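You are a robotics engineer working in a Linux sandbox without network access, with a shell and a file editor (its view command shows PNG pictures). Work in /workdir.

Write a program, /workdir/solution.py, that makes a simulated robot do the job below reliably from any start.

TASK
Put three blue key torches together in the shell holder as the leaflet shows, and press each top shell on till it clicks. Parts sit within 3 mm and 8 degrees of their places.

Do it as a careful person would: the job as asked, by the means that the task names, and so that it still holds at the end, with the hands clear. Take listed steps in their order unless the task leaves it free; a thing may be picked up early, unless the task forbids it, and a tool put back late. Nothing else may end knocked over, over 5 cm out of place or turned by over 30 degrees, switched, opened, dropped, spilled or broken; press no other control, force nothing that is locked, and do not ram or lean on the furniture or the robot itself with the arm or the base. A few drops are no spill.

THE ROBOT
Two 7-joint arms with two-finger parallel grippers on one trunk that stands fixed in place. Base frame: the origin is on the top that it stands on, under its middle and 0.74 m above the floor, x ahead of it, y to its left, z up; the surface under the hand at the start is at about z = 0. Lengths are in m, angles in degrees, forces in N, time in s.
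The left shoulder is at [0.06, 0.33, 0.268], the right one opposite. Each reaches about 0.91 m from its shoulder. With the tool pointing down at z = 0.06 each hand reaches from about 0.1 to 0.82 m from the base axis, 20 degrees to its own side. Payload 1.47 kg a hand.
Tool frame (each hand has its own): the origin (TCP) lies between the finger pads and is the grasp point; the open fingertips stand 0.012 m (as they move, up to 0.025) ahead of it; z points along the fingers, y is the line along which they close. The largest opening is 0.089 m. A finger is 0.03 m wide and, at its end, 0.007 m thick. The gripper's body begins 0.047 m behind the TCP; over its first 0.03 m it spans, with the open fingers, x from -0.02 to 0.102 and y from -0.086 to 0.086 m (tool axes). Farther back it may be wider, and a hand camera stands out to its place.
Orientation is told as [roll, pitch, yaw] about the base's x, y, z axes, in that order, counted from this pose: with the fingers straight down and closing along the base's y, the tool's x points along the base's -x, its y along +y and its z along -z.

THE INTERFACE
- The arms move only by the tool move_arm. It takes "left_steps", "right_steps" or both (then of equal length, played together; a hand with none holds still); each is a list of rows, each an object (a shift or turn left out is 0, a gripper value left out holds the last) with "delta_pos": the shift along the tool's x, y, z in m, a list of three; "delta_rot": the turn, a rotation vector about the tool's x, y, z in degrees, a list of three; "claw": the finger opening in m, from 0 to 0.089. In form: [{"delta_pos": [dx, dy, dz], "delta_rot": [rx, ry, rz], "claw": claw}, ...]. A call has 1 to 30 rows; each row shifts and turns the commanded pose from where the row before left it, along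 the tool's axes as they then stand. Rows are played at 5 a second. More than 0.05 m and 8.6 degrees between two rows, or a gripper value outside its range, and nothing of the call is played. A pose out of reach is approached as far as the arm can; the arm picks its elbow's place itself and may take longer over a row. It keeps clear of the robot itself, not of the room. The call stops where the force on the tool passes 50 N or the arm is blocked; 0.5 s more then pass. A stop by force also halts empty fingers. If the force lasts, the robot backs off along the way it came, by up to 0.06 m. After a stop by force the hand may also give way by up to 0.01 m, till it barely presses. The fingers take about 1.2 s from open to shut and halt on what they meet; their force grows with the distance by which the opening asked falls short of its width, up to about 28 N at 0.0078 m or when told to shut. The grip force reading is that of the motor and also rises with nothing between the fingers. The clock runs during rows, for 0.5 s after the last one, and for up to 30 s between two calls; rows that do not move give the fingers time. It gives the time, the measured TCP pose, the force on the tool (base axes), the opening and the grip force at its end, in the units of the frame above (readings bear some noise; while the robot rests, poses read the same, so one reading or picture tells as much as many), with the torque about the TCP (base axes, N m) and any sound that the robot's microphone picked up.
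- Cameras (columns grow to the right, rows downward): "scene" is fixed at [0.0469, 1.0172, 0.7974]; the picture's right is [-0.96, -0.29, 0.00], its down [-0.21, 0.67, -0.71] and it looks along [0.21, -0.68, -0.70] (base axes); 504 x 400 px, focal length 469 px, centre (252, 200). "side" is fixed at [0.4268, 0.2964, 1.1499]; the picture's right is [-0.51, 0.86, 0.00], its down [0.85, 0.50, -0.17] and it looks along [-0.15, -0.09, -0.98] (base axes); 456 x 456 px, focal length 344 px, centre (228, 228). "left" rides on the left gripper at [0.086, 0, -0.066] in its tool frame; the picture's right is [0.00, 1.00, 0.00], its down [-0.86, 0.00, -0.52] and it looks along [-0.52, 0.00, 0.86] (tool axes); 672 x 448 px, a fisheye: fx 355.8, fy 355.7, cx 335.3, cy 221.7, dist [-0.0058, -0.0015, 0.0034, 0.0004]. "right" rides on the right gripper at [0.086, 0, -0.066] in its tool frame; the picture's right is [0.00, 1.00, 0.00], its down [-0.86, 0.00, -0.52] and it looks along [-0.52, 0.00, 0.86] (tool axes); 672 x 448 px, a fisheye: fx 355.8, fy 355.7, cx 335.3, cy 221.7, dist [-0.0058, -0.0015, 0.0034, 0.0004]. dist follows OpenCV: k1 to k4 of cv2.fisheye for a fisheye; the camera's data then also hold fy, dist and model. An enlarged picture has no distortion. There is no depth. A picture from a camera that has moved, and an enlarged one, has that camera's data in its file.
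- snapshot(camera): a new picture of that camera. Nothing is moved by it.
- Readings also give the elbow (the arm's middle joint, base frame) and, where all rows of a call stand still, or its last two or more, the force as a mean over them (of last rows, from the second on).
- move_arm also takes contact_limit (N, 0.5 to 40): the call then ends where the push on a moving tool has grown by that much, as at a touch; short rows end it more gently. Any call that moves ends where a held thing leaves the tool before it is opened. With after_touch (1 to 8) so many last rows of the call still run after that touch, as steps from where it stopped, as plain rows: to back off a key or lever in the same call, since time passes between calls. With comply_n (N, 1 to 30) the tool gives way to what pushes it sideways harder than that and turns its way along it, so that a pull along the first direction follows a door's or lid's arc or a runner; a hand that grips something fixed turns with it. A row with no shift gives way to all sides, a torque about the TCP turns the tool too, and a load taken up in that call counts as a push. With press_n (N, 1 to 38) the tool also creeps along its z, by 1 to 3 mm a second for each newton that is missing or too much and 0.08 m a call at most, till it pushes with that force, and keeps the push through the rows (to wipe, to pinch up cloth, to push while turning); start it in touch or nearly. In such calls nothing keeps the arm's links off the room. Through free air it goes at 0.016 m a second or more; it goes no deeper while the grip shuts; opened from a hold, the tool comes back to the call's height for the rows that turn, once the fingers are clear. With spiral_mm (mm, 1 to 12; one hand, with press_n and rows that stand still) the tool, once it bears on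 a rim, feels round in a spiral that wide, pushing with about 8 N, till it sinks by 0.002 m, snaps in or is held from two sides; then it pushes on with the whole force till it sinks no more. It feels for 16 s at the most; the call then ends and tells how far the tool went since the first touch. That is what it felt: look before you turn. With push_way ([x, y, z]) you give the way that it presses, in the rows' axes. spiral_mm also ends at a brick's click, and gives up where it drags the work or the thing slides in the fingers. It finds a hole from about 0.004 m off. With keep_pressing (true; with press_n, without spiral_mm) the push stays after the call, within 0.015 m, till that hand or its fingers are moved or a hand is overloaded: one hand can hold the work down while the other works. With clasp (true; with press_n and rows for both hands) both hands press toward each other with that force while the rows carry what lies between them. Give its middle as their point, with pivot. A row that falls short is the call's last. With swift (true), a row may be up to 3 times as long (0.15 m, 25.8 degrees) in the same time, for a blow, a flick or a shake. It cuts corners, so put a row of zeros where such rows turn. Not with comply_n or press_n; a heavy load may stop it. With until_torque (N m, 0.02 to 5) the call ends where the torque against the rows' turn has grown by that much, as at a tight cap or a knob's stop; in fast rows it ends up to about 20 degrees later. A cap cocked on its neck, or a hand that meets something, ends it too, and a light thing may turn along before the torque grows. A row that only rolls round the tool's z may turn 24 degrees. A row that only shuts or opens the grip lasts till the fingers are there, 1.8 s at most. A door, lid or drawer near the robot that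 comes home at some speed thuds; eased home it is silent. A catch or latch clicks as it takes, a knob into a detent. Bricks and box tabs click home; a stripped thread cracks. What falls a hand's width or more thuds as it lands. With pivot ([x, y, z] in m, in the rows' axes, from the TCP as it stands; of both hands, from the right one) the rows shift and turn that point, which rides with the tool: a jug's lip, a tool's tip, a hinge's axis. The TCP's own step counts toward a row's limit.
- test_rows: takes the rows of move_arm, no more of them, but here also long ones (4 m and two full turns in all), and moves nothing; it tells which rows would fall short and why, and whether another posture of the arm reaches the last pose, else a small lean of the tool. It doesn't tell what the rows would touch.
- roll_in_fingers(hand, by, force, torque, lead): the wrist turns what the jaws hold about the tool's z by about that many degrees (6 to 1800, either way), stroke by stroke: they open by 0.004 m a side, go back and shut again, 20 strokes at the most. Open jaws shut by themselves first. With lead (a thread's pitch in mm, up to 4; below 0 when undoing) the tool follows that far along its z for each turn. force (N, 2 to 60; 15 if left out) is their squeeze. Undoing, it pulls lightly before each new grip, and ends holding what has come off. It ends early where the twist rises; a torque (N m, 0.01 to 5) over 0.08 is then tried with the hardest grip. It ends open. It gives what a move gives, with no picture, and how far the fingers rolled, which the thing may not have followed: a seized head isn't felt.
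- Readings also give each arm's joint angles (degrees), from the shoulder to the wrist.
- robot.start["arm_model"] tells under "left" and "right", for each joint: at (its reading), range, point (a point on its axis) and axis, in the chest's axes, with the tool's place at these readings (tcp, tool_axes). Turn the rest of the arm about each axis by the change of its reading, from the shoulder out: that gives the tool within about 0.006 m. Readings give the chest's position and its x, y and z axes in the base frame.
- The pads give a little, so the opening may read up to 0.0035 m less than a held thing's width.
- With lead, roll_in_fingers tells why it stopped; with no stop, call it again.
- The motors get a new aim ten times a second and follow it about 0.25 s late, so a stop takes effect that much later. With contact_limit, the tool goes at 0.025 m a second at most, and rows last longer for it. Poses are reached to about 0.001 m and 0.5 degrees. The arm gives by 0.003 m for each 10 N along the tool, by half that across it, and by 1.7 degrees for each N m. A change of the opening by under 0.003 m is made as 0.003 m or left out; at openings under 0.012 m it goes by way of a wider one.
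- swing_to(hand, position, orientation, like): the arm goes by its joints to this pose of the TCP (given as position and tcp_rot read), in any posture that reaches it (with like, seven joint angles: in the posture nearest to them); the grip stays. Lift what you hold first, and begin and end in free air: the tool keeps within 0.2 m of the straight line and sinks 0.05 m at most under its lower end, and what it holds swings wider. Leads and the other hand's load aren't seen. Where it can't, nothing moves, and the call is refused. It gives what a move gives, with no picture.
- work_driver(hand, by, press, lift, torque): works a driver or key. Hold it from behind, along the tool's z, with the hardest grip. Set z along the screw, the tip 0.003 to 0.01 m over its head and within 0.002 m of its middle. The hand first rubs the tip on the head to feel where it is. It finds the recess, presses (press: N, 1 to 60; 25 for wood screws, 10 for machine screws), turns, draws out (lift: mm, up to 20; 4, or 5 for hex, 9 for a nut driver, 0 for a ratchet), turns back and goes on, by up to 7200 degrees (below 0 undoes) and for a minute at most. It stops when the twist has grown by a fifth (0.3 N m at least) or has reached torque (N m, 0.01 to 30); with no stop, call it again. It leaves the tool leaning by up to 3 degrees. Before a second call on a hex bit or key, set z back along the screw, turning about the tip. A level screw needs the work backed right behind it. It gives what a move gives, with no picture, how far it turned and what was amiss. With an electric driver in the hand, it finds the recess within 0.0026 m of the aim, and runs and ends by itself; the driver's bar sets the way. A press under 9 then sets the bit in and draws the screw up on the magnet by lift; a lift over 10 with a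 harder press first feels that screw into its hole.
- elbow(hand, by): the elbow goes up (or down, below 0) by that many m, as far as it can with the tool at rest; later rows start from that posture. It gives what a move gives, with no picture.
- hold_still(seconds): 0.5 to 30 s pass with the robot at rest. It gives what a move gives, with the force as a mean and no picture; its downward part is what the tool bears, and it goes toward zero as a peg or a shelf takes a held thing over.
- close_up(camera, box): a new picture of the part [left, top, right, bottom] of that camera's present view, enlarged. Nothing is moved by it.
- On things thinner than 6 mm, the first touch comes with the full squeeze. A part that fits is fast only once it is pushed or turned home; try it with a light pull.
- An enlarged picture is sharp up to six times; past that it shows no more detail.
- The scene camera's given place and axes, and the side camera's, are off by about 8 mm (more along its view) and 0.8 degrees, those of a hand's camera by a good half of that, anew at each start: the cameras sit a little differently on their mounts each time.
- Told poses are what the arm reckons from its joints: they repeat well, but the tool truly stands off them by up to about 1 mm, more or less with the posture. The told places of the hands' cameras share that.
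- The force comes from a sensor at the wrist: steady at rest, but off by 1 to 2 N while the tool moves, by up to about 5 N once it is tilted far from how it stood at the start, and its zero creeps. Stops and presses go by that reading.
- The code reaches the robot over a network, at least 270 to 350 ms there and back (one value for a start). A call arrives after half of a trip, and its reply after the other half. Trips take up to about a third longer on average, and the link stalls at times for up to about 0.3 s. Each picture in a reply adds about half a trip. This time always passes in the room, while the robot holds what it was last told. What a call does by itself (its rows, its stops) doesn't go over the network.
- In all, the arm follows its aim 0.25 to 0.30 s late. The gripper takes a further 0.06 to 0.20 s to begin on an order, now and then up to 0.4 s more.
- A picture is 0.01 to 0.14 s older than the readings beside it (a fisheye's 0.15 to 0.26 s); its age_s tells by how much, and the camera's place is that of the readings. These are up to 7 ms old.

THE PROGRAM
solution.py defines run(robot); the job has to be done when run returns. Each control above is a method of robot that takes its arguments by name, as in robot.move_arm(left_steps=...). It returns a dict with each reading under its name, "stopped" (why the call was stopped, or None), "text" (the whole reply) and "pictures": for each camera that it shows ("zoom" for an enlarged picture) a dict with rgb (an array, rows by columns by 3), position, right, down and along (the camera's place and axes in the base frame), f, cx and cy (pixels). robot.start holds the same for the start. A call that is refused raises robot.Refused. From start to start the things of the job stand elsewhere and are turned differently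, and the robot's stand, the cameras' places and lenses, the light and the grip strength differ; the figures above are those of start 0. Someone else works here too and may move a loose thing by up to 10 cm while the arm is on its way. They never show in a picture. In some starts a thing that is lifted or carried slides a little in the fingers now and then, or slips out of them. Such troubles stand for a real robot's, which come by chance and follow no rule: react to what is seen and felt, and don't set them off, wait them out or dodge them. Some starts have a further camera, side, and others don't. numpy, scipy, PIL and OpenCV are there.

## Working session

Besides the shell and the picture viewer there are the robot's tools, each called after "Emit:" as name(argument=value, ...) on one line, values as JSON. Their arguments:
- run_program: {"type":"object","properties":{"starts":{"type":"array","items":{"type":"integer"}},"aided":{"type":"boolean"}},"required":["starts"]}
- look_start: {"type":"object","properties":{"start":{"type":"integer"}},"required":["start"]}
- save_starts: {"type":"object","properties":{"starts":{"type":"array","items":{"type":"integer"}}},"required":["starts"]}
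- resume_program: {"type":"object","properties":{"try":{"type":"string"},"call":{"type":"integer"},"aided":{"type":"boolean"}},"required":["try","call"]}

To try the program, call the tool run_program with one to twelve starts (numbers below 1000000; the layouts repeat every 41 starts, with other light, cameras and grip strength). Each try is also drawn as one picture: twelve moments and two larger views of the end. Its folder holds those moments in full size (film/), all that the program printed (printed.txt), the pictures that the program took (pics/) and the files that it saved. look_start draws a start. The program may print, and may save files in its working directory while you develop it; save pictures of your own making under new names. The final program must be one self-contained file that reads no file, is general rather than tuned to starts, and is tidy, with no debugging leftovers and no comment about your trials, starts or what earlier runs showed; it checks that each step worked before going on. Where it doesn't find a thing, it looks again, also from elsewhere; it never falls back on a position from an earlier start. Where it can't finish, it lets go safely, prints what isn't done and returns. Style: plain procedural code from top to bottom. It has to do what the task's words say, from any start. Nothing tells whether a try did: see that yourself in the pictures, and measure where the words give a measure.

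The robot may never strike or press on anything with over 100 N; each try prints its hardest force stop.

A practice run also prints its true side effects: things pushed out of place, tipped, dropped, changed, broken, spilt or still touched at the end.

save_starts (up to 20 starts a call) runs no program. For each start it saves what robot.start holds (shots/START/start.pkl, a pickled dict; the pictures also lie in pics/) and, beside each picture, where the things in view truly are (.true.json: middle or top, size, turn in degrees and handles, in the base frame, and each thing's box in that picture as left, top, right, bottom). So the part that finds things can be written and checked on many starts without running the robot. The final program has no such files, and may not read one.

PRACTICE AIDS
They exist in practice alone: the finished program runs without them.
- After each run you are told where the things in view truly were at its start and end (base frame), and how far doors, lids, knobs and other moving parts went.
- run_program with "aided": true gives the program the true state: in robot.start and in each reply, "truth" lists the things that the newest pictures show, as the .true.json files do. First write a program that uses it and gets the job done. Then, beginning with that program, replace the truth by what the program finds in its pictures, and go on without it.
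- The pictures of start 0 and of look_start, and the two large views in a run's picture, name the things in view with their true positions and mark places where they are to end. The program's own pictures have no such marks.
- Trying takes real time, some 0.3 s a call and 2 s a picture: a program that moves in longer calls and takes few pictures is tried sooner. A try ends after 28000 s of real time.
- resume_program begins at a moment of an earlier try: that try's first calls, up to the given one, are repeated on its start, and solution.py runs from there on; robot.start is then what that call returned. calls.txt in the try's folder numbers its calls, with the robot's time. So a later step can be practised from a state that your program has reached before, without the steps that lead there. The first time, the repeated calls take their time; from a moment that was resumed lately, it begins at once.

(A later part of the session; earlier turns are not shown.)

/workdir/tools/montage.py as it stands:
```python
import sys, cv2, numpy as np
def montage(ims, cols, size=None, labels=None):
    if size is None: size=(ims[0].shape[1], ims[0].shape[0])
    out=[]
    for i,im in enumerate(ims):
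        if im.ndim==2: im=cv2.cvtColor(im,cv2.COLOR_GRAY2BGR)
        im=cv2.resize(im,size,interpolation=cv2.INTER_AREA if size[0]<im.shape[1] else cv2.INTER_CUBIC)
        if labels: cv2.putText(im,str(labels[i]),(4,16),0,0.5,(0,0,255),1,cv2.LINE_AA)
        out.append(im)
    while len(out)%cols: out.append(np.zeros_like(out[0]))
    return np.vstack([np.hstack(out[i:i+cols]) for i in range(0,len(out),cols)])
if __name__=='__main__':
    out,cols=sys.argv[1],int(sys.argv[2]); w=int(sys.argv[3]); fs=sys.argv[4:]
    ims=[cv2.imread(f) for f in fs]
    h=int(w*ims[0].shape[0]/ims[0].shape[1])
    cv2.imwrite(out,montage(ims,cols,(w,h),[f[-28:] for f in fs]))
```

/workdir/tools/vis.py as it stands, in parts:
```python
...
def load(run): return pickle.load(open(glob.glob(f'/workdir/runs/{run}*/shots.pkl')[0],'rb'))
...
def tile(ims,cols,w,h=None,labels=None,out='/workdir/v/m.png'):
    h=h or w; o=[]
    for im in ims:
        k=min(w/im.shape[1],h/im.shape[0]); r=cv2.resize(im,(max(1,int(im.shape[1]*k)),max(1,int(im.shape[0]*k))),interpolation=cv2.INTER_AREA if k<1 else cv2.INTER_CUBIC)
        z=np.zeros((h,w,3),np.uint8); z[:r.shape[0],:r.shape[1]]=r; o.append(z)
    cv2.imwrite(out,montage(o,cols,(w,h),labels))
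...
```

View /workdir/v/m.png

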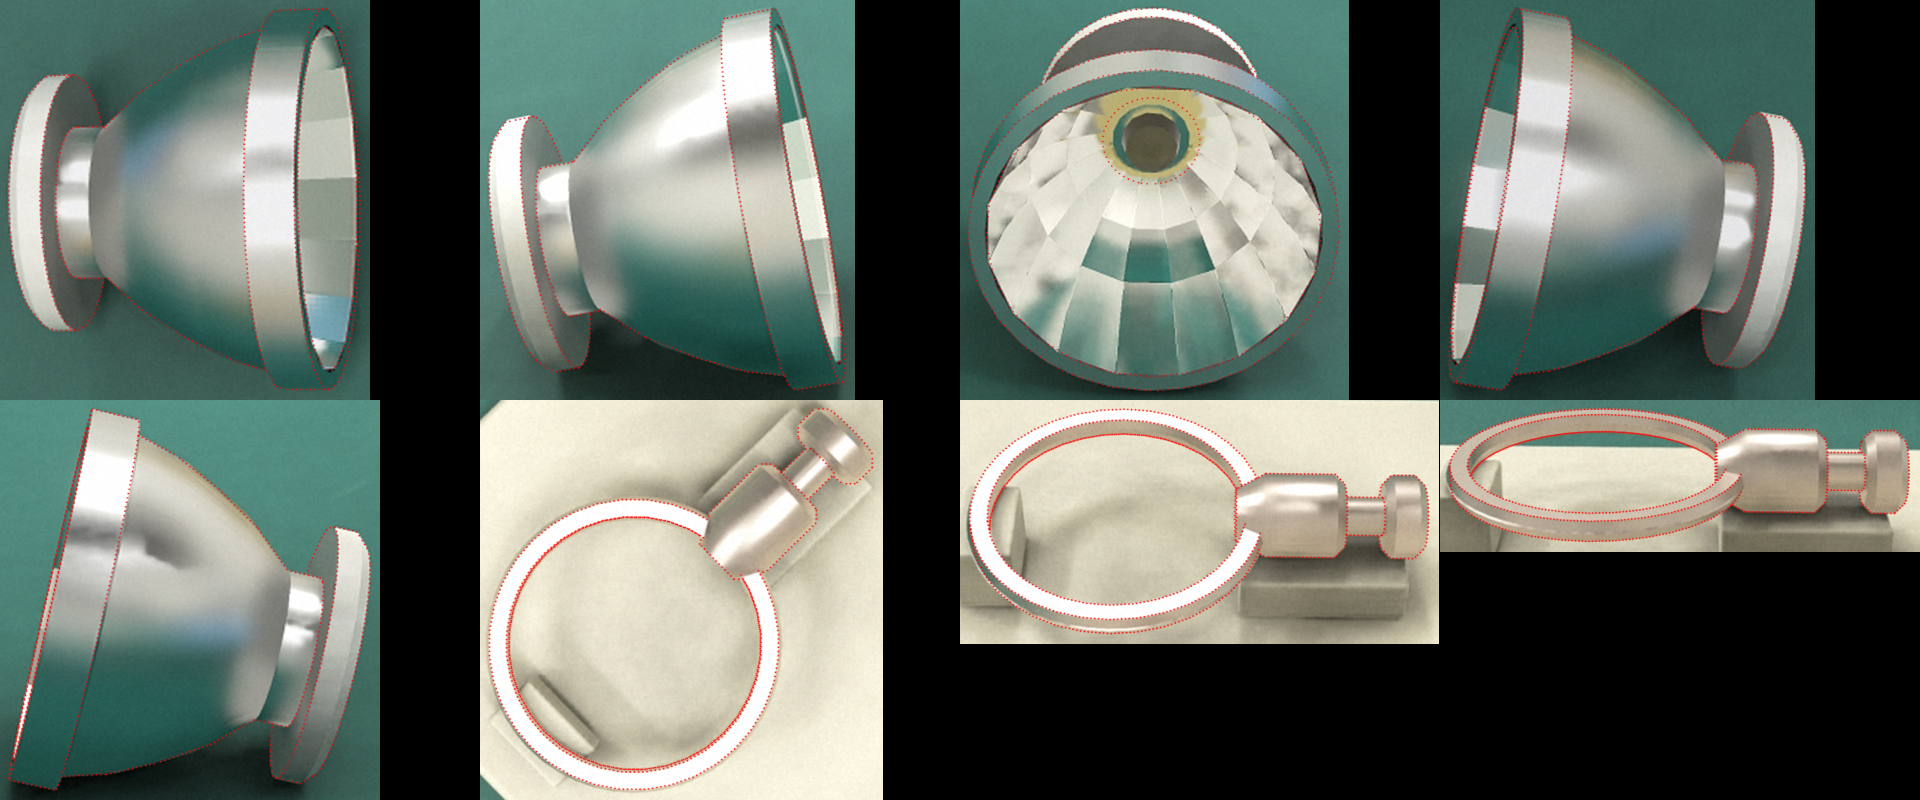

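```bash
cd /workdir; ls -la . src tools runs; cat src/*.py
```

```text
.:
total 44
drwxr-xr-x  9 agent agent 4096 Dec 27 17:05 .
drwxr-xr-x 22 root  root  4096 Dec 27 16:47 ..
drwxr-xr-x  2 agent agent 4096 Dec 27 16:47 pics
drwxr-xr-x  8 agent agent 4096 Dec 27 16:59 runs
drwxr-xr-x 22 agent agent 4096 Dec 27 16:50 shots
-rw-r--r--  1 agent agent 7161 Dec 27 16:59 solution.py
drwxr-xr-x  2 agent agent 4096 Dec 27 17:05 src
drwxr-xr-x  3 agent agent 4096 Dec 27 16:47 start0
drwxr-xr-x  2 agent agent 4096 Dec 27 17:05 tools
drwxr-xr-x  2 agent agent 4096 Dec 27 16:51 v

runs:
total 32
drwxr-xr-x 8 agent agent 4096 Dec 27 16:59 .
drwxr-xr-x 9 agent agent 4096 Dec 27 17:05 ..
drwxr-xr-x 4 agent agent 4096 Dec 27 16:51 002_start0
drwxr-xr-x 4 agent agent 4096 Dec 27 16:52 003_start0
drwxr-xr-x 4 agent agent 4096 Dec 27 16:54 004_start0
drwxr-xr-x 4 agent agent 4096 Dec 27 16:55 005_start0
drwxr-xr-x 4 agent agent 4096 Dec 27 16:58 006_start0
drwxr-xr-x 4 agent agent 4096 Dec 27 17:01 007_start0

src:
total 24
drwxr-xr-x 2 agent agent 4096 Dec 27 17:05 .
drwxr-xr-x 9 agent agent 4096 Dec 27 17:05 ..
-rw-r--r-- 1 agent agent 1400 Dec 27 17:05 00_head.py
-rw-r--r-- 1 agent agent 2501 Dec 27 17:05 10_mesh.py
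-rw-r--r-- 1 agent agent 5976 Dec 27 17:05 20_fit.py

tools:
total 120
drwxr-xr-x 2 agent agent  4096 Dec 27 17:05 .
drwxr-xr-x 9 agent agent  4096 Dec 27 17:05 ..
-rw-r--r-- 1 agent agent  5418 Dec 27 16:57 base.py
-rw-r--r-- 1 agent agent  1890 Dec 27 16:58 cal0.py
-rw-r--r-- 1 agent agent  1786 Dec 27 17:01 cal0r.py
-rw-r--r-- 1 agent agent  1609 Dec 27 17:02 cal1.py
-rw-r--r-- 1 agent agent  1448 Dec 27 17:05 fit_refl.py
-rw-r--r-- 1 agent agent  2374 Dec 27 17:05 fit_small.py
-rw-r--r-- 1 agent agent  2704 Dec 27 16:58 geo.py
-rw-r--r-- 1 agent agent   208 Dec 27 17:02 he0_left.npy
-rw-r--r-- 1 agent agent   208 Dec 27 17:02 he0_right.npy
-rw-r--r-- 1 agent agent   849 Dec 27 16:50 montage.py
-rw-r--r-- 1 agent agent 45570 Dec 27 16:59 outline.pkl
-rw-r--r-- 1 agent agent  1207 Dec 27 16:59 outline.py
-rw-r--r-- 1 agent agent  1470 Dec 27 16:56 stats.py
-rw-r--r-- 1 agent agent  4211 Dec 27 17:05 vis.py
-rw-r--r-- 1 agent agent   785 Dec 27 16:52 zm.py
"""Assemble three key torches in the shell holder.

Lengths are in mm and angles in degrees, except at the robot's interface.
A pose is a 4 x 4 matrix. A torch's frame has x along the lamp's axis towards
the mouth, y towards the finger hole, and z = 0 under its bottom shell.
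"""
import cv2
import numpy as np
from scipy import ndimage
from scipy.spatial import cKDTree
from scipy.spatial.transform import Rotation

# ------------------------------------------------------------------ poses


def shift(x=0.0, y=0.0, z=0.0):
    pose = np.eye(4)
    pose[:3, 3] = x, y, z
    return pose


def turn(x=0.0, y=0.0, z=0.0):
    """The pose that turns by this rotation vector."""
    pose = np.eye(4)
    pose[:3, :3] = cv2.Rodrigues(np.radians([x, y, z], dtype=float))[0]
    return pose


def pose_from(six):
    return shift(*six[:3]) @ turn(*six[3:6])


def six_of(pose):
    return np.r_[pose[:3, 3], Rotation.from_matrix(pose[:3, :3]).as_rotvec(degrees=True)]


def inverse(pose):
    return np.linalg.inv(pose)


def apply(pose, points):
    return np.asarray(points, float) @ pose[:3, :3].T + pose[:3, 3]


def yaw_of(pose):
    return np.degrees(np.arctan2(pose[1, 0], pose[0, 0]))


def norm(vectors):
    return np.linalg.norm(vectors, axis=-1)


def gap_between(a, b):
    """Distance and angle between two poses."""
    six = six_of(inverse(a) @ b)
    return norm(six[:3]), norm(six[3:])


# ------------------------------------------------------------------ meshes


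def loft(rings, closed=True, caps=False):
    """A surface through rows of points, as vertices, triangles and wires."""
    rings = np.asarray(rings, float)
    index = np.arange(rings.size // 3).reshape(rings.shape[:2])
    a = index if closed else index[:, :-1]
    b = np.roll(index, -1, 1)[:, :a.shape[1]]
    faces = [np.stack([a[:-1], b[:-1], b[1:]], -1), np.stack([a[:-1], b[1:], a[1:]], -1)]
    if caps:
        faces += [np.stack([np.full(len(r) - 2, r[0]), r[1:-1], r[2:]], -1) for r in index[[0, -1]]]
    return rings.reshape(-1, 3), np.vstack([f.reshape(-1, 3) for f in faces]), np.zeros((0, 2), int)


def wire(line, z, closed=True):
    """A level line that shows as an edge and hides nothing."""
    a = np.arange(len(line) - (not closed))
    return np.c_[line, np.full(len(line), z)], np.zeros((0, 3), int), np.c_[a, (a + 1) % len(line)]


def moved(pose, piece):
    return (apply(pose, piece[0]),) + piece[1:]


def rectangle(x0, x1, y0, y1):
    return np.array([(x0, y0), (x1, y0), (x1, y1), (x0, y1)], float)


def circle(radius, count=24):
    angles = np.arange(count) * 2 * np.pi / count
    return radius * np.c_[np.cos(angles), np.sin(angles)]


def prism(line, z0, z1):
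    return loft([wire(line, z)[0] for z in (z0, z1)], caps=True)


def box(x0, x1, y0, y1, z0, z1):
    return prism(rectangle(x0, x1, y0, y1), z0, z1)


def lathe(profile, count=24, caps=True):
    """A body round the z axis, from (z, radius) pairs."""
    return loft([wire(circle(r, count), z)[0] for z, r in profile], caps=caps)


def mesh(pieces):
    """Join pieces, and list each edge with the two vertices that face it."""
    starts = np.cumsum([0] + [len(p[0]) for p in pieces])
    points = np.vstack([p[0] for p in pieces])
    faces = np.vstack([p[1] + s for p, s in zip(pieces, starts)])
    facing = {tuple(w + s): [] for p, s in zip(pieces, starts) for w in p[2]}
    for face in faces:
        for k in range(3):
            facing.setdefault(tuple(sorted(np.delete(face, k))), []).append(face[k])
    edges = np.array(list(facing))
    wings = np.array([w if len(w) == 2 else e for e, w in facing.items()])
    along = points[edges[:, 1]] - points[edges[:, 0]]
    n0, n1 = (np.cross(along, points[w] - points[edges[:, 0]]) for w in wings.T)
    sharp = -(n0 * n1).sum(1) <= np.cos(np.radians(50)) * norm(n0) * norm(n1)
    return dict(points=points, faces=faces, edges=edges, wings=wings, sharp=sharp)


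# ------------------------------------------------------------------ fitting meshes to pictures


def pixels(view, points):
    """Where points of the camera's frame show in the picture."""
    x, y, z = np.moveaxis(points, -1, 0)
    if 'dist' not in view:
        z = np.maximum(z, 1.0)
        return np.stack([view['f'] * x / z, view['f'] * y / z], -1) + view['centre']
    radius = np.hypot(x, y) + 1e-9
    angle = np.arctan2(radius, z)
    scale = view['f'] * angle * np.polyval(np.r_[view['dist'][::-1], 1], np.minimum(angle, 1.3) ** 2) / radius
    return np.stack([x * scale, y * scale], -1) + view['centre']


def cross2(a, b):
    return a[..., 0] * b[..., 1] - a[..., 1] * b[..., 0]


def hidden(points, triangles):
    """Which points lie behind one of the triangles; all in the camera's frame."""
    triangles = triangles[(triangles[..., 2] > 5).all(1)]
    spots = points[:, :2] / points[:, 2:]
    corners = triangles[..., :2] / triangles[..., 2:]
    inside = ((spots[:, None] >= corners.min(1)) & (spots[:, None] <= corners.max(1))).all(2)
    i, k = np.nonzero(inside)
    arms = corners[k] - spots[i, None]
    shares = cross2(np.roll(arms, -1, 1), np.roll(arms, -2, 1))
    shares /= shares.sum(1, keepdims=True) + 1e-15
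    behind = (shares > -1e-6).all(1) & ((shares / triangles[k, :, 2]).sum(1) * (points[i, 2] - 0.6) > 1)
    return np.bincount(i[behind], minlength=len(points)) > 0


def edge_samples(model, pose, view, count):
    """Points along the model's edges that the camera sees, and the edges' normals in the picture.

    pose is the model's place in the camera's frame.
    """
    points = apply(pose, model['points'])
    spots = pixels(view, points)
    a, b = model['edges'].T
    along = spots[b] - spots[a]
    sides = [cross2(along, spots[w] - spots[a]) for w in model['wings'].T]
    length = np.cumsum(norm(along) * (model['sharp'] | (sides[0] * sides[1] > 0)))
    at = (np.arange(count) + 0.5) * length[-1] / count
    k = np.searchsorted(length, at)
    share = ((length[k] - at) / norm(along[k]))[:, None]
    seen = points[a[k]] * share + points[b[k]] * (1 - share)
    spot = pixels(view, seen)
    size = view['image'].shape[1::-1]
    good = ((spot > 4) & (spot < np.array(size) - 5)).all(1) & (seen[:, 2] > 20)
    good[good] = ~hidden(seen[good], np.vstack([points[model['faces']], view['screens']]))
    normals = along[k, ::-1] * [1, -1] / norm(along[k])[:, None]
    return apply(inverse(pose), seen[good]), normals[good]


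def lookup(image, spots):
    """The image's values at fractional pixels; spots has three or more axes."""
    flat = spots.reshape(spots.shape[0], -1, 2).astype(np.float32)
    values = cv2.remap(image, flat, None, cv2.INTER_LINEAR, borderMode=cv2.BORDER_REPLICATE)
    return values.reshape(spots.shape[:-1] + image.shape[2:])


def edge_strength(view, slope):
    """From 0 to 1, how surely this change of colour per pixel is an edge."""
    return slope ** 2 / (slope ** 2 + view['faint'] ** 2)


def edge_offers(view, spots, normals, reach):
    """The strongest edges along each normal: how many pixels away, and how sure."""
    steps = np.arange(-reach - 2, reach + 3)
    beside = np.arange(-4, 5, 2)[:, None] * (normals[:, None, ::-1] * [1, -1])
    lines = spots[:, None, None] + steps[:, None, None] * normals[:, None, None] + beside[:, None]
    colours = lookup(view['image'], lines).mean(2)
    slope = norm(colours[:, 2:] - colours[:, :-2]) / 2
    left, middle, right = slope[:, :-2], slope[:, 1:-1], slope[:, 2:]
    peaks = np.where((middle > left) & (middle >= right), middle, 0)
    places = steps[2:-2] + np.clip(0.5 * (left - right) / np.minimum(left + right - 2 * middle, -1e-6), -1, 1)
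    best = np.argsort(-peaks, 1)[:, :4]
    return np.take_along_axis(places, best, 1), edge_strength(view, np.take_along_axis(peaks, best, 1))


def fit(model, views, place, values, leeway, spreads=(1.0, 0.4, 0.15), count=900):
    """Change the values till the model's edges lie on the pictures' edges.

    place(values, view) is the model's pose in that camera's frame. leeway is how far each
    value may stray from 0, and spreads how far off the edges may lie in each round.
    Returns the values and the share of the edges that was found.
    """
    values = np.array(values, float)
    found = 0.0
    for spread in spreads:
        sets = []
        for view in views:
            pose = place(values, view)
            points, normals = edge_samples(model, pose, view, count)
            if len(points) < 20:
                continue
            seen = apply(pose, points)
            grain = np.median(seen[:, 2]) / view['f']
            spots = pixels(view, seen)
            places, sure = edge_offers(view, spots, normals, int(2.5 * spread / grain) + 2)
            sets.append((view, points, normals * grain, spots, places * grain, sure))
        if not sets:
            return values, 0.0
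        places, sure = (np.vstack([s[k] for s in sets]) for k in (4, 5))

        def offsets(v):
            return np.concatenate([((pixels(view, apply(place(v, view), points)) - spots) * normals).sum(1)
                                   for view, points, normals, spots, _, _ in sets])

        start = values.copy()
        base = offsets(start)
        slopes = np.stack([(offsets(start + d) - base) / 0.01 for d in 0.01 * np.eye(len(start))], 1)
        for width in np.geomspace(spread, max(0.45 * spread, 0.1), 12):
            misses = places - (slopes @ (values - start))[:, None]
            votes = sure * np.exp(-0.5 * (misses / width) ** 2)
            found = votes.max(1).mean()
            votes /= votes.sum(1, keepdims=True) + 0.25
            trust = 60 * len(sets) / len(votes) / (0.03 + 0.5 * width) ** 2
            normal = trust * (slopes.T * votes.sum(1)) @ slopes + np.diag(1 / np.square(leeway))
            values += np.linalg.solve(normal, trust * slopes.T @ (votes * misses).sum(1) - values / np.square(leeway))
    return values, found
```

```bash
cd /workdir; cat tools/base.py; cat tools/vis.py; cat tools/geo.py; cat tools/zm.py
```

```text
import numpy as np, cv2, pickle, time
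from scipy.spatial.transform import Rotation as Rot
R0=np.diag([-1.,1,-1])
def rot_of(rpy): return Rot.from_euler('xyz',rpy,degrees=True).as_matrix()@R0
def rpy_of(R): return Rot.from_matrix(R@R0).as_euler('xyz',degrees=True)
def Rz(a): return Rot.from_euler('z',a,degrees=True).as_matrix()
def Ry(a): return Rot.from_euler('y',a,degrees=True).as_matrix()
def Rx(a): return Rot.from_euler('x',a,degrees=True).as_matrix()
S={}
def pose(h): return np.array(S['r'][h+'_position']), rot_of(S['r'][h+'_tcp_rot'])
def rows_between(p0,R0_,p1,R1,step=0.045,ang=8.0,claw=None,nmin=1):
    rv=Rot.from_matrix(R0_.T@R1).as_rotvec()
    n=max(nmin,int(np.ceil(np.linalg.norm(p1-p0)/step)),int(np.ceil(np.degrees(np.linalg.norm(rv))/ang)))
    rows=[];R=R0_
    for i in range(n):
        r={'delta_pos':(R.T@(p1-p0)/n).tolist(),'delta_rot':np.degrees(rv/n).tolist()}
        if claw is not None: r['claw']=claw
        rows.append(r);R=R@Rot.from_rotvec(rv/n).as_matrix()
    return rows
def go(robot,h,p,R,claw=None,step=0.045,**kw):
    p0,Ra=pose(h)
    rows=rows_between(p0,Ra,np.array(p,float),R,step=step,claw=claw)
    for i in range(0,len(rows),30):
        S['r']=robot.move_arm(**{h+'_steps':rows[i:i+30]},**kw)
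    print('go',h,np.round(p,4),np.round(rpy_of(R),1),'->',S['r'][h+'_position'],S['r'][h+'_tcp_rot'],S['r']['stopped'],list(S['r'].get('pictures',{})),S['r']['time'])
    return S['r']
CAMP=np.array([0.086,0,-0.066]); CAMA=np.array([-0.5173,0,0.8558])
def view_pose(target,dist,R):
    return np.array(target)-dist*(R@CAMA)-R@CAMP
def project(cam,P):
    P=np.atleast_2d(P)-cam['position']
    x,y,z=P@np.array(cam['right']),P@np.array(cam['down']),P@np.array(cam['along'])
    if cam.get('model')=='fisheye':
        r=np.hypot(x,y)+1e-12; t=np.arctan2(r,z); k=cam['dist']
        td=t*(1+k[0]*t**2+k[1]*t**4+k[2]*t**6+k[3]*t**8)
        return np.stack([cam['cx']+cam['f']*td*x/r,cam['cy']+cam['fy']*td*y/r],-1)
    return np.stack([cam['cx']+cam['f']*x/z,cam['cy']+cam['f']*y/z],-1)
def handcam(robot,h):
    c=dict(robot.start['pictures'][h]) if h in robot.start.get('pictures',{}) else dict(f=355.8,fy=355.7,cx=335.3,cy=221.7,dist=[-0.0058, -0.0015, 0.0034, 0.0004],model='fisheye')
    p,R=pose(h)
    c.update(position=p+R@CAMP,along=R@CAMA,right=R@np.array([0,1.,0]),down=R@np.array([-0.8558,0,-0.5173]))
    return c
def zoom(robot,h,P,rad):
    c=handcam(robot,h); u,v=project(c,np.array(P,float))[0]
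    k=max(20,355.8*rad/np.linalg.norm(np.array(P)-c['position']))
    box=[int(max(0,u-k)),int(max(0,v-k)),int(min(672,u+k)),int(min(448,v+k))]
    r=robot.close_up(camera=h,box=box); print('zoom',np.round(P,3),box,r['text'])
    return r['pictures']['zoom']
SH={'left':np.array([0.06,0.33]),'right':np.array([0.06,-0.33])}
CMD={}
LOG=open('log.txt','w')
def log(*a): LOG.write(' '.join(map(str,a))+'\n'); LOG.flush()
def init(robot):
    S['r']=robot.start
    for h in SH: CMD[h]=pose(h)
def split(h,p,R):
    d=p[:2]-SH[h]; az=np.degrees(np.arctan2(d[1],d[0]))
    a=R[:,2]; ax=np.cross([0,0,-1.],a); s=np.linalg.norm(ax)
    T=Rot.from_rotvec(ax/s*np.arctan2(s,-a[2])).as_matrix() if s>1e-9 else np.eye(3)
    V=T.T@R; yaw=np.degrees(np.arctan2(-V[1,0],-V[0,0]))
    tv=Rz(-yaw)@Rot.from_matrix(T).as_rotvec(degrees=True)
    return np.array([np.linalg.norm(d),az,p[2],(yaw-az)%360,tv[0],tv[1]])
def join(h,s):
    p=np.r_[SH[h]+s[0]*np.array([np.cos(np.radians(s[1])),np.sin(np.radians(s[1]))]),s[2]]
    return p,Rz(s[1]+s[3])@Rot.from_rotvec([s[4],s[5],0],degrees=True).as_matrix()@R0
def path_rows(h,poses,start=None,step=0.045,ang=8.0):
    pa,Ra=start or CMD[h]; rows=[]
    for pb,Rb in poses:
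        a,b=split(h,pa,Ra),split(h,np.array(pb,float),Rb)
        n=1
        while True:
            P=[join(h,a+(b-a)*i/n) for i in range(n+1)]
            rr=[{'delta_pos':(A[1].T@(B[0]-A[0])).tolist(),'delta_rot':Rot.from_matrix(A[1].T@B[1]).as_rotvec(degrees=True).tolist()} for A,B in zip(P,P[1:])]
            if all(np.linalg.norm(r['delta_pos'])<=step and np.linalg.norm(r['delta_rot'])<=ang for r in rr): break
            n+=1
        rows+=rr; pa,Ra=np.array(pb,float),Rb
    return rows
def mv(robot,h,poses,claw=None,extra=0,step=0.045,**kw):
    rows=path_rows(h,poses,step=step)+[{} for i in range(extra)]
    if claw is not None: rows[0]['claw']=claw
    for i in range(0,len(rows),30):
        S['r']=r=robot.move_arm(**{h+'_steps':rows[i:i+30]},**kw)
        if r['stopped']: break
    p,R=np.array(poses[-1][0],float),poses[-1][1]; q,Q=pose(h)
    e=(q-p)*1000; er=Rot.from_matrix(Q@R.T).as_rotvec(degrees=True)
    log('mv',h,np.round(p*1000,1),np.round(rpy_of(R)),'err',np.round(e,1),np.round(er,1),r[h+'_joint angles'],r[h+'_finger_gap'],r[h+'_contact_force'],r['stopped'] or '')
    CMD[h]=(p,R) if not r['stopped'] and np.linalg.norm(e)<4 else (q,Q)
    return r
def shot(robot,h,P,rad,tag):
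    c=handcam(robot,h); u,v=project(c,np.array(P,float))[0]
    k=max(20,355.8*rad/np.linalg.norm(np.array(P)-c['position']))
    box=[int(max(0,u-k)),int(max(0,v-k)),int(min(672,u+k)),int(min(448,v+k))]
    r=robot.close_up(camera=h,box=box); z=r['pictures']['zoom']
    S.setdefault('shots',[]).append(dict(z,tag=tag,hand=h,P=P,read={k:v for k,v in S['r'].items() if k not in('pictures','text')}))
    return z
def dump(): pickle.dump(S['shots'],open('shots.pkl','wb'))
def yp(yaw,pitch=0,roll=0): return Rz(yaw)@Ry(pitch)@Rx(roll)@R0
import sys,glob,pickle
sys.path.insert(0,'/workdir/tools')
from montage import montage
for f in sorted(glob.glob('/workdir/src/[0-8]*.py')): exec(compile(open(f).read(),f,'exec'))
def load(run): return pickle.load(open(glob.glob(f'/workdir/runs/{run}*/shots.pkl')[0],'rb'))
def oldview(s):
    he=np.load(f"/workdir/tools/he0_{s['hand']}.npy")[:6]
    A=np.stack([s['right'],s['down'],s['along']],1); U,_,V=np.linalg.svd(A); T=np.eye(4); T[:3,:3]=U@V; T[:3,3]=np.array(s['position'])*1000
    img=cv2.GaussianBlur(s['rgb'].astype(np.float32),(0,0),1.0)
    return dict(f=s['f'],centre=np.array([s['cx'],s['cy']])-0.5,told=T,pose=T@pose_from(he),image=img,rgb=s['rgb'],faint=2.5,screens=np.zeros((0,3,3)))
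def draw(view,items,scale=1.0,crop=True,flip=True):
    im=cv2.resize(np.ascontiguousarray(view['rgb'][:,:,::-1]),None,fx=scale,fy=scale,interpolation=cv2.INTER_CUBIC); allp=[]
    for k,(model,T) in enumerate(items):
        pts,n=edge_samples(model,T,view,1200)
        uv=(pixels(view,apply(T,pts))+0.5)*scale-0.5; allp.append(uv)
        for u in uv: cv2.circle(im,(int(u[0]*16),int(u[1]*16)),10,[(0,0,255),(0,255,255),(255,0,255)][k%3],-1,cv2.LINE_AA,4)
    allp=np.vstack(allp)
    if crop and len(allp):
        lo=np.maximum(allp.min(0)-15,0).astype(int); hi=(allp.max(0)+15).astype(int); im=im[lo[1]:hi[1],lo[0]:hi[0]]
    return np.ascontiguousarray(im[::-1,::-1]) if flip else im
def tile(ims,cols,w,h=None,labels=None,out='/workdir/v/m.png'):
    h=h or w; o=[]
    for im in ims:
        k=min(w/im.shape[1],h/im.shape[0]); r=cv2.resize(im,(max(1,int(im.shape[1]*k)),max(1,int(im.shape[0]*k))),interpolation=cv2.INTER_AREA if k<1 else cv2.INTER_CUBIC)
        z=np.zeros((h,w,3),np.uint8); z[:r.shape[0],:r.shape[1]]=r; o.append(z)
    cv2.imwrite(out,montage(o,cols,(w,h),labels))
def shapefit(build,p0,psig,views,T0,spreads=(1.2,0.7,0.4,-1,0.3,0.2,0.15,0.12),count=2500,vsig=(0.5,0.5,0.4,0.1,0.1,0.15),gsig=(2,2,.3,.3,.3,2)):
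    """fit shape parameters together with one common and one per-view pose"""
    p0=np.array(p0,float); p=p0.copy(); g=np.zeros(6); x=np.zeros((len(views),6)); nv=len(views)
    free=False
    for spread in spreads:
        if spread<0: free=True; continue
        m=build(p); dm=[build(p+d)['points'] for d in 0.01*np.eye(len(p))]
        J=[];PL=[];SU=[]
        for i,v in enumerate(views):
            pl=lambda g,xi: inverse(v['pose'])@T0@pose_from(g)@pose_from(xi)
            T=pl(g,x[i]); pts,n=edge_samples(m,T,v,count)
            a,b=m['points'][m['edges'][:,0]],m['points'][m['edges'][:,1]]; ab=b-a
            ks=[];ts=[]
            for q in pts:
                t=np.clip(((q-a)*ab).sum(1)/((ab*ab).sum(1)+1e-12),0,1); k=norm(a+ab*t[:,None]-q).argmin(); ks.append(k); ts.append(t[k])
            ks=np.array(ks); ts=np.array(ts)[:,None]; at=lambda P:P[m['edges'][ks,0]]*(1-ts)+P[m['edges'][ks,1]]*ts
            seen=apply(T,pts); grain=np.median(seen[:,2])/v['f']; sp=pixels(v,seen)
            off=lambda T,P:((pixels(v,apply(T,P))-sp)*n).sum(1)*grain
            places,sure=edge_offers(v,sp,n,int(2.5*spread/grain)+2)
            j=np.zeros((len(pts),len(p)+6+6*nv))
            for k in range(len(p)): j[:,k]=off(T,at(dm[k]))/0.01
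            for k,d in enumerate(0.01*np.eye(6)): j[:,len(p)+k]=off(pl(g+d,x[i]),pts)/0.01; j[:,len(p)+6+6*i+k]=off(pl(g,x[i]+d),pts)/0.01
            J.append(j);PL.append(places*grain);SU.append(sure)
        J=np.vstack(J);PL=np.vstack(PL);SU=np.vstack(SU)
        z0=np.r_[p-p0,g,x.ravel()]; z=z0.copy(); lee=np.r_[(psig if free else 1e-4)*np.ones(len(p)),gsig,np.tile(vsig,nv)]
        for width in np.geomspace(spread,max(0.45*spread,0.08),10):
            mi=PL-(J@(z-z0))[:,None]; vo=SU*np.exp(-.5*(mi/width)**2); found=vo.max(1).mean(); vo/=vo.sum(1,keepdims=True)+0.25
            tr=0.3/(0.03+0.5*width)**2
            z+=np.linalg.solve(tr*(J.T*vo.sum(1))@J+np.diag(1/lee**2),tr*J.T@(vo*mi).sum(1)-z/lee**2)
        p=p0+z[:len(p)]; g=z[len(p):len(p)+6]; x=z[len(p)+6:].reshape(nv,6)
    print('found',round(found,3),'g',np.round(g,2)); print(np.round(x,2))
    return p,[inverse(v['pose'])@T0@pose_from(g)@pose_from(x[i]) for i,v in enumerate(views)]
np.set_printoptions(suppress=True,linewidth=160)
import numpy as np, cv2, pickle, glob, sys
from scipy.spatial.transform import Rotation as Rot
from scipy.optimize import least_squares
from scipy.spatial import cKDTree
from scipy import ndimage as ndi
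sys.path.insert(0,'/workdir/tools')
from montage import montage
def Rz(a): return Rot.from_euler('z',a,degrees=True).as_matrix()
def load(run): return pickle.load(open(glob.glob(f'/workdir/runs/{run}*/shots.pkl')[0],'rb'))
def campose(c,he=np.zeros(6)):
    A=np.stack([c['right'],c['down'],c['along']],1); U,_,V=np.linalg.svd(A); A=U@V
    return np.array(c['position'])*1000+A@he[:3], A@Rot.from_rotvec(he[3:],degrees=True).as_matrix()
def proj(c,he,P):
    p,A=campose(c,he); Q=(np.asarray(P,float)-p)@A
    return np.stack([c['cx']-.5+c['f']*Q[...,0]/Q[...,2],c['cy']-.5+c['f']*Q[...,1]/Q[...,2]],-1)
def rays(c,he,uv):
    p,A=campose(c,he); uv=np.asarray(uv,float)
    d=np.stack([(uv[...,0]-c['cx']+.5)/c['f'],(uv[...,1]-c['cy']+.5)/c['f'],np.ones(uv.shape[:-1])],-1)@A.T
    return p,d
def back(c,he,uv,z):
    p,d=rays(c,he,uv); return p+d*((z-p[2])/d[...,2])[...,None]
def plane(c,he,o,ex,ey,ext,res,grid=5,mark=True):
    us=np.arange(ext[0],ext[1],res); vs=np.arange(ext[3],ext[2],-res)
    U,V=np.meshgrid(us,vs); P=np.array(o)+U[...,None]*np.array(ex)+V[...,None]*np.array(ey)
    uv=proj(c,he,P).astype(np.float32); im=cv2.remap(np.ascontiguousarray(c['rgb'][:,:,::-1]),uv[...,0],uv[...,1],cv2.INTER_CUBIC)
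    if mark:
        o2=im.copy()
        for u in range(int(np.ceil(ext[0]/grid))*grid,int(ext[1])+1,grid):
            x=int(round((u-ext[0])/res)); cv2.line(o2,(x,0),(x,len(vs)),(0,255,255),1); cv2.putText(im,str(u),(x+2,12),0,0.4,(0,0,255),1,cv2.LINE_AA)
        for v in range(int(np.ceil(ext[2]/grid))*grid,int(ext[3])+1,grid):
            y=int(round((ext[3]-v)/res)); cv2.line(o2,(0,y),(len(us),y),(0,255,255),1); cv2.putText(im,str(v),(2,y-2),0,0.4,(0,0,255),1,cv2.LINE_AA)
        im=cv2.addWeighted(im,0.72,o2,0.28,0)
    return im
def subpix_contours(g,mask,minlen=60):
    cs,_=cv2.findContours(mask.astype(np.uint8),cv2.RETR_LIST,cv2.CHAIN_APPROX_NONE); out=[]
    gs=cv2.GaussianBlur(g.astype(np.float32),(0,0),0.8)
    for c in cs:
        if len(c)<minlen: continue
        c=ndi.gaussian_filter1d(c[:,0].astype(float),2,axis=0,mode='wrap'); t=np.roll(c,-1,0)-np.roll(c,1,0); t/=np.linalg.norm(t,axis=1)[:,None]+1e-9
        n=np.stack([t[:,1],-t[:,0]],1); s=np.arange(-3,3.01,0.25)
        P=c[:,None]+n[:,None]*s[None,:,None]
        v=ndi.map_coordinates(gs,[P[...,1],P[...,0]],order=3,mode='nearest'); d=np.abs(np.gradient(v,axis=1))
        w=np.maximum(d-0.5*d.max(1,keepdims=True),0); out.append(c+n*((w*s).sum(1)/(w.sum(1)+1e-9))[:,None])
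    return out
import sys,glob,cv2,numpy as np
sys.path.insert(0,'tools'); from montage import montage
run=sys.argv[1]; cols=int(sys.argv[2]); w=int(sys.argv[3]); ids=sys.argv[4:]
d=glob.glob(f'runs/{run}*')[0] if '/' not in run else run
fs=[]
for i in ids:
    if '-' in i:
        a,b=map(int,i.split('-')); fs+=[f for f in sorted(glob.glob(d+'/pics/*.png')) if a<=int(f.split('/')[-1].split('_')[0])<=b]
    else: fs+=sorted(glob.glob(d+f'/pics/{int(i):03d}_*.png'))
ims=[]
for f in fs:
    im=cv2.imread(f)
    if not('scene' in f or 'side' in f): im=cv2.rotate(im,cv2.ROTATE_180)
    h,ww=im.shape[:2]; m=max(h,ww); o=np.zeros((m,m,3),np.uint8); o[:h,:ww]=im; ims.append(o)
cv2.imwrite('v/m.png',montage(ims,cols,(w,w),[f.split('/')[-1][:-4] for f in fs]))
print([f.split('/')[-1] for f in fs])
```

```bash
cd /workdir; cat tools/fit_small.py; cat > tools/t1.py <<'E'
from vis import *
S=load('006')
B=[s for s in S if s['tag']=='bottom']
ims=[np.ascontiguousarray(s['rgb'][::-1,::-1,::-1]) for s in B]
print([s['tag'] for s in S],[i.shape for i in ims])
tile(ims,3,560)
E
cd tools; python t1.py
```

```text
from vis import *
sh=load('007'); ims=[]
def cell(p): return mesh([box(p[0],p[1],-8.8,p[2],0,p[3]),box(-18.9,p[4],p[2],p[5],0,p[3]),box(p[6],p[7],p[5],p[8],p[9],p[10]),wire(rectangle(p[11],p[12],p[13],p[14]),p[3]),
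   moved(shift((p[6]+p[7])/2,0,9)@turn(-90),lathe([(p[8],1.8),(p[15],1.8)],12))])
V=[oldview(s) for s in sh[0:6]]
p,Ts=shapefit(cell,[-18.5,9.9,3.45,18,18.9,5.05,11,17,7.55,6,12,-15,6.4,-5,1.45,8.8],0.5,V,shift(113,612,0)@turn(z=93)); print('cell',np.round(p,2))
ims+=[draw(v,[(cell(p),T)],1.5) for v,T in zip(V,Ts)][:6:2]
def button(p):
    w,y0,y1,s,h,c,e,r,ch=p
    line=np.array([(-s,-5.9),(s,-5.9),(s,y0),(w,y0),(w,y1),(-w,y1),(-w,y0),(-s,y0)])
    def rr(inset,y):
        a=np.radians(np.arange(20)//5*90+np.arange(20)%5*22.5); q=np.c_[np.cos(a),np.sin(a)]; sg=np.array([(1,1),(-1,1),(-1,-1),(1,-1)])[np.arange(20)//5]
        xz=sg*[c-r,ch-r]+q*(r-inset); return np.c_[xz[:,0],np.full(20,y),xz[:,1]+h/2]
    return mesh([prism(line,0,h),loft([rr(0,y1)]+[rr(r*(1-np.cos(a)),e-r+r*np.sin(a)) for a in np.radians([0,30,60,85])],caps=True)])
V=[oldview(s) for s in sh[6:11]]
p,Ts=shapefit(button,[6.55,-2.2,-0.1,2.45,8,4.5,5.9,1.8,3.8],0.5,V,shift(161,561,0)@turn(z=88)@shift(0.1,-0.8)); print('button',np.round(p,2))
ims+=[draw(v,[(button(p),T)],3) for v,T in zip(V,Ts)][:6:2]
def ring(p):
    cx,ri,t,ch,x0,r0,x1,R,x2,rn,x3,x4,c2=p; ro=15
    return mesh([moved(shift(cx),lathe([(-t,ri),(-t,ro-ch),(-t+ch,ro),(t-ch,ro),(t,ro-ch),(t,ri),(-t,ri)],36,False)),
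      moved(turn(y=90),lathe([(x0,r0),(x1,R),(x2-c2,R),(x2,R-c2),(x2,rn),(x3,rn),(x3,R-c2),(x3+c2,R),(x4-c2,R),(x4,R-c2)],16))])
V=[oldview(s) for s in sh[11:16]]
p,Ts=shapefit(ring,[-8.4,12.8,1.1,0.3,4.2,2.4,7,4.2,15.4,2,19,23.4,0.7],np.r_[1e-3,np.full(12,0.4)],V,shift(269,70.8,13),gsig=(2,2,1,2,2,2)); print('ring',np.round(p,2))
ims+=[draw(v,[(ring(p),T)],1.5) for v,T in zip(V,Ts)][:6:2]
def refl(p):
    rd,xd,rn,xn,r1,r2,r3,r4,xr,R,xe,ri,c=p
    return mesh([moved(turn(y=90),lathe([(-11,rd-c),(-11+c,rd),(xd,rd),(xd,rn),(xn,rn),(-3,r1),(0.5,r2),(4,r3),(xr,r4),(xr,R),(xe,R),(xe,ri),(xn,4)],24))])
V=[oldview(s) for s in sh[22:27]]
p,Ts=shapefit(refl,[9.9,-9,5.8,-6,8.5,10.6,12.2,13.1,7.5,13.9,11,12.6,0.4],0.5,V,shift(451,-147,13.3)@turn(z=31)@turn(y=-14),gsig=(2,2,2,0.01,3,3)); print('refl',np.round(p,2))
ims+=[draw(v,[(refl(p),T)],1.5) for v,T in zip(V,Ts)][:6:2]
tile(ims,4,480,400)
['holder', 'holder', 'holder', 'holder', 'holder', 'holder', 'holder', 'holder', 'pegs', 'pegs', 'pegs', 'pegs', 'bottom', 'bottom', 'bottom', 'bottom', 'bottom', 'bottom'] [(672, 672, 3), (672, 672, 3), (672, 672, 3), (672, 672, 3), (672, 672, 3), (672, 672, 3)]
```

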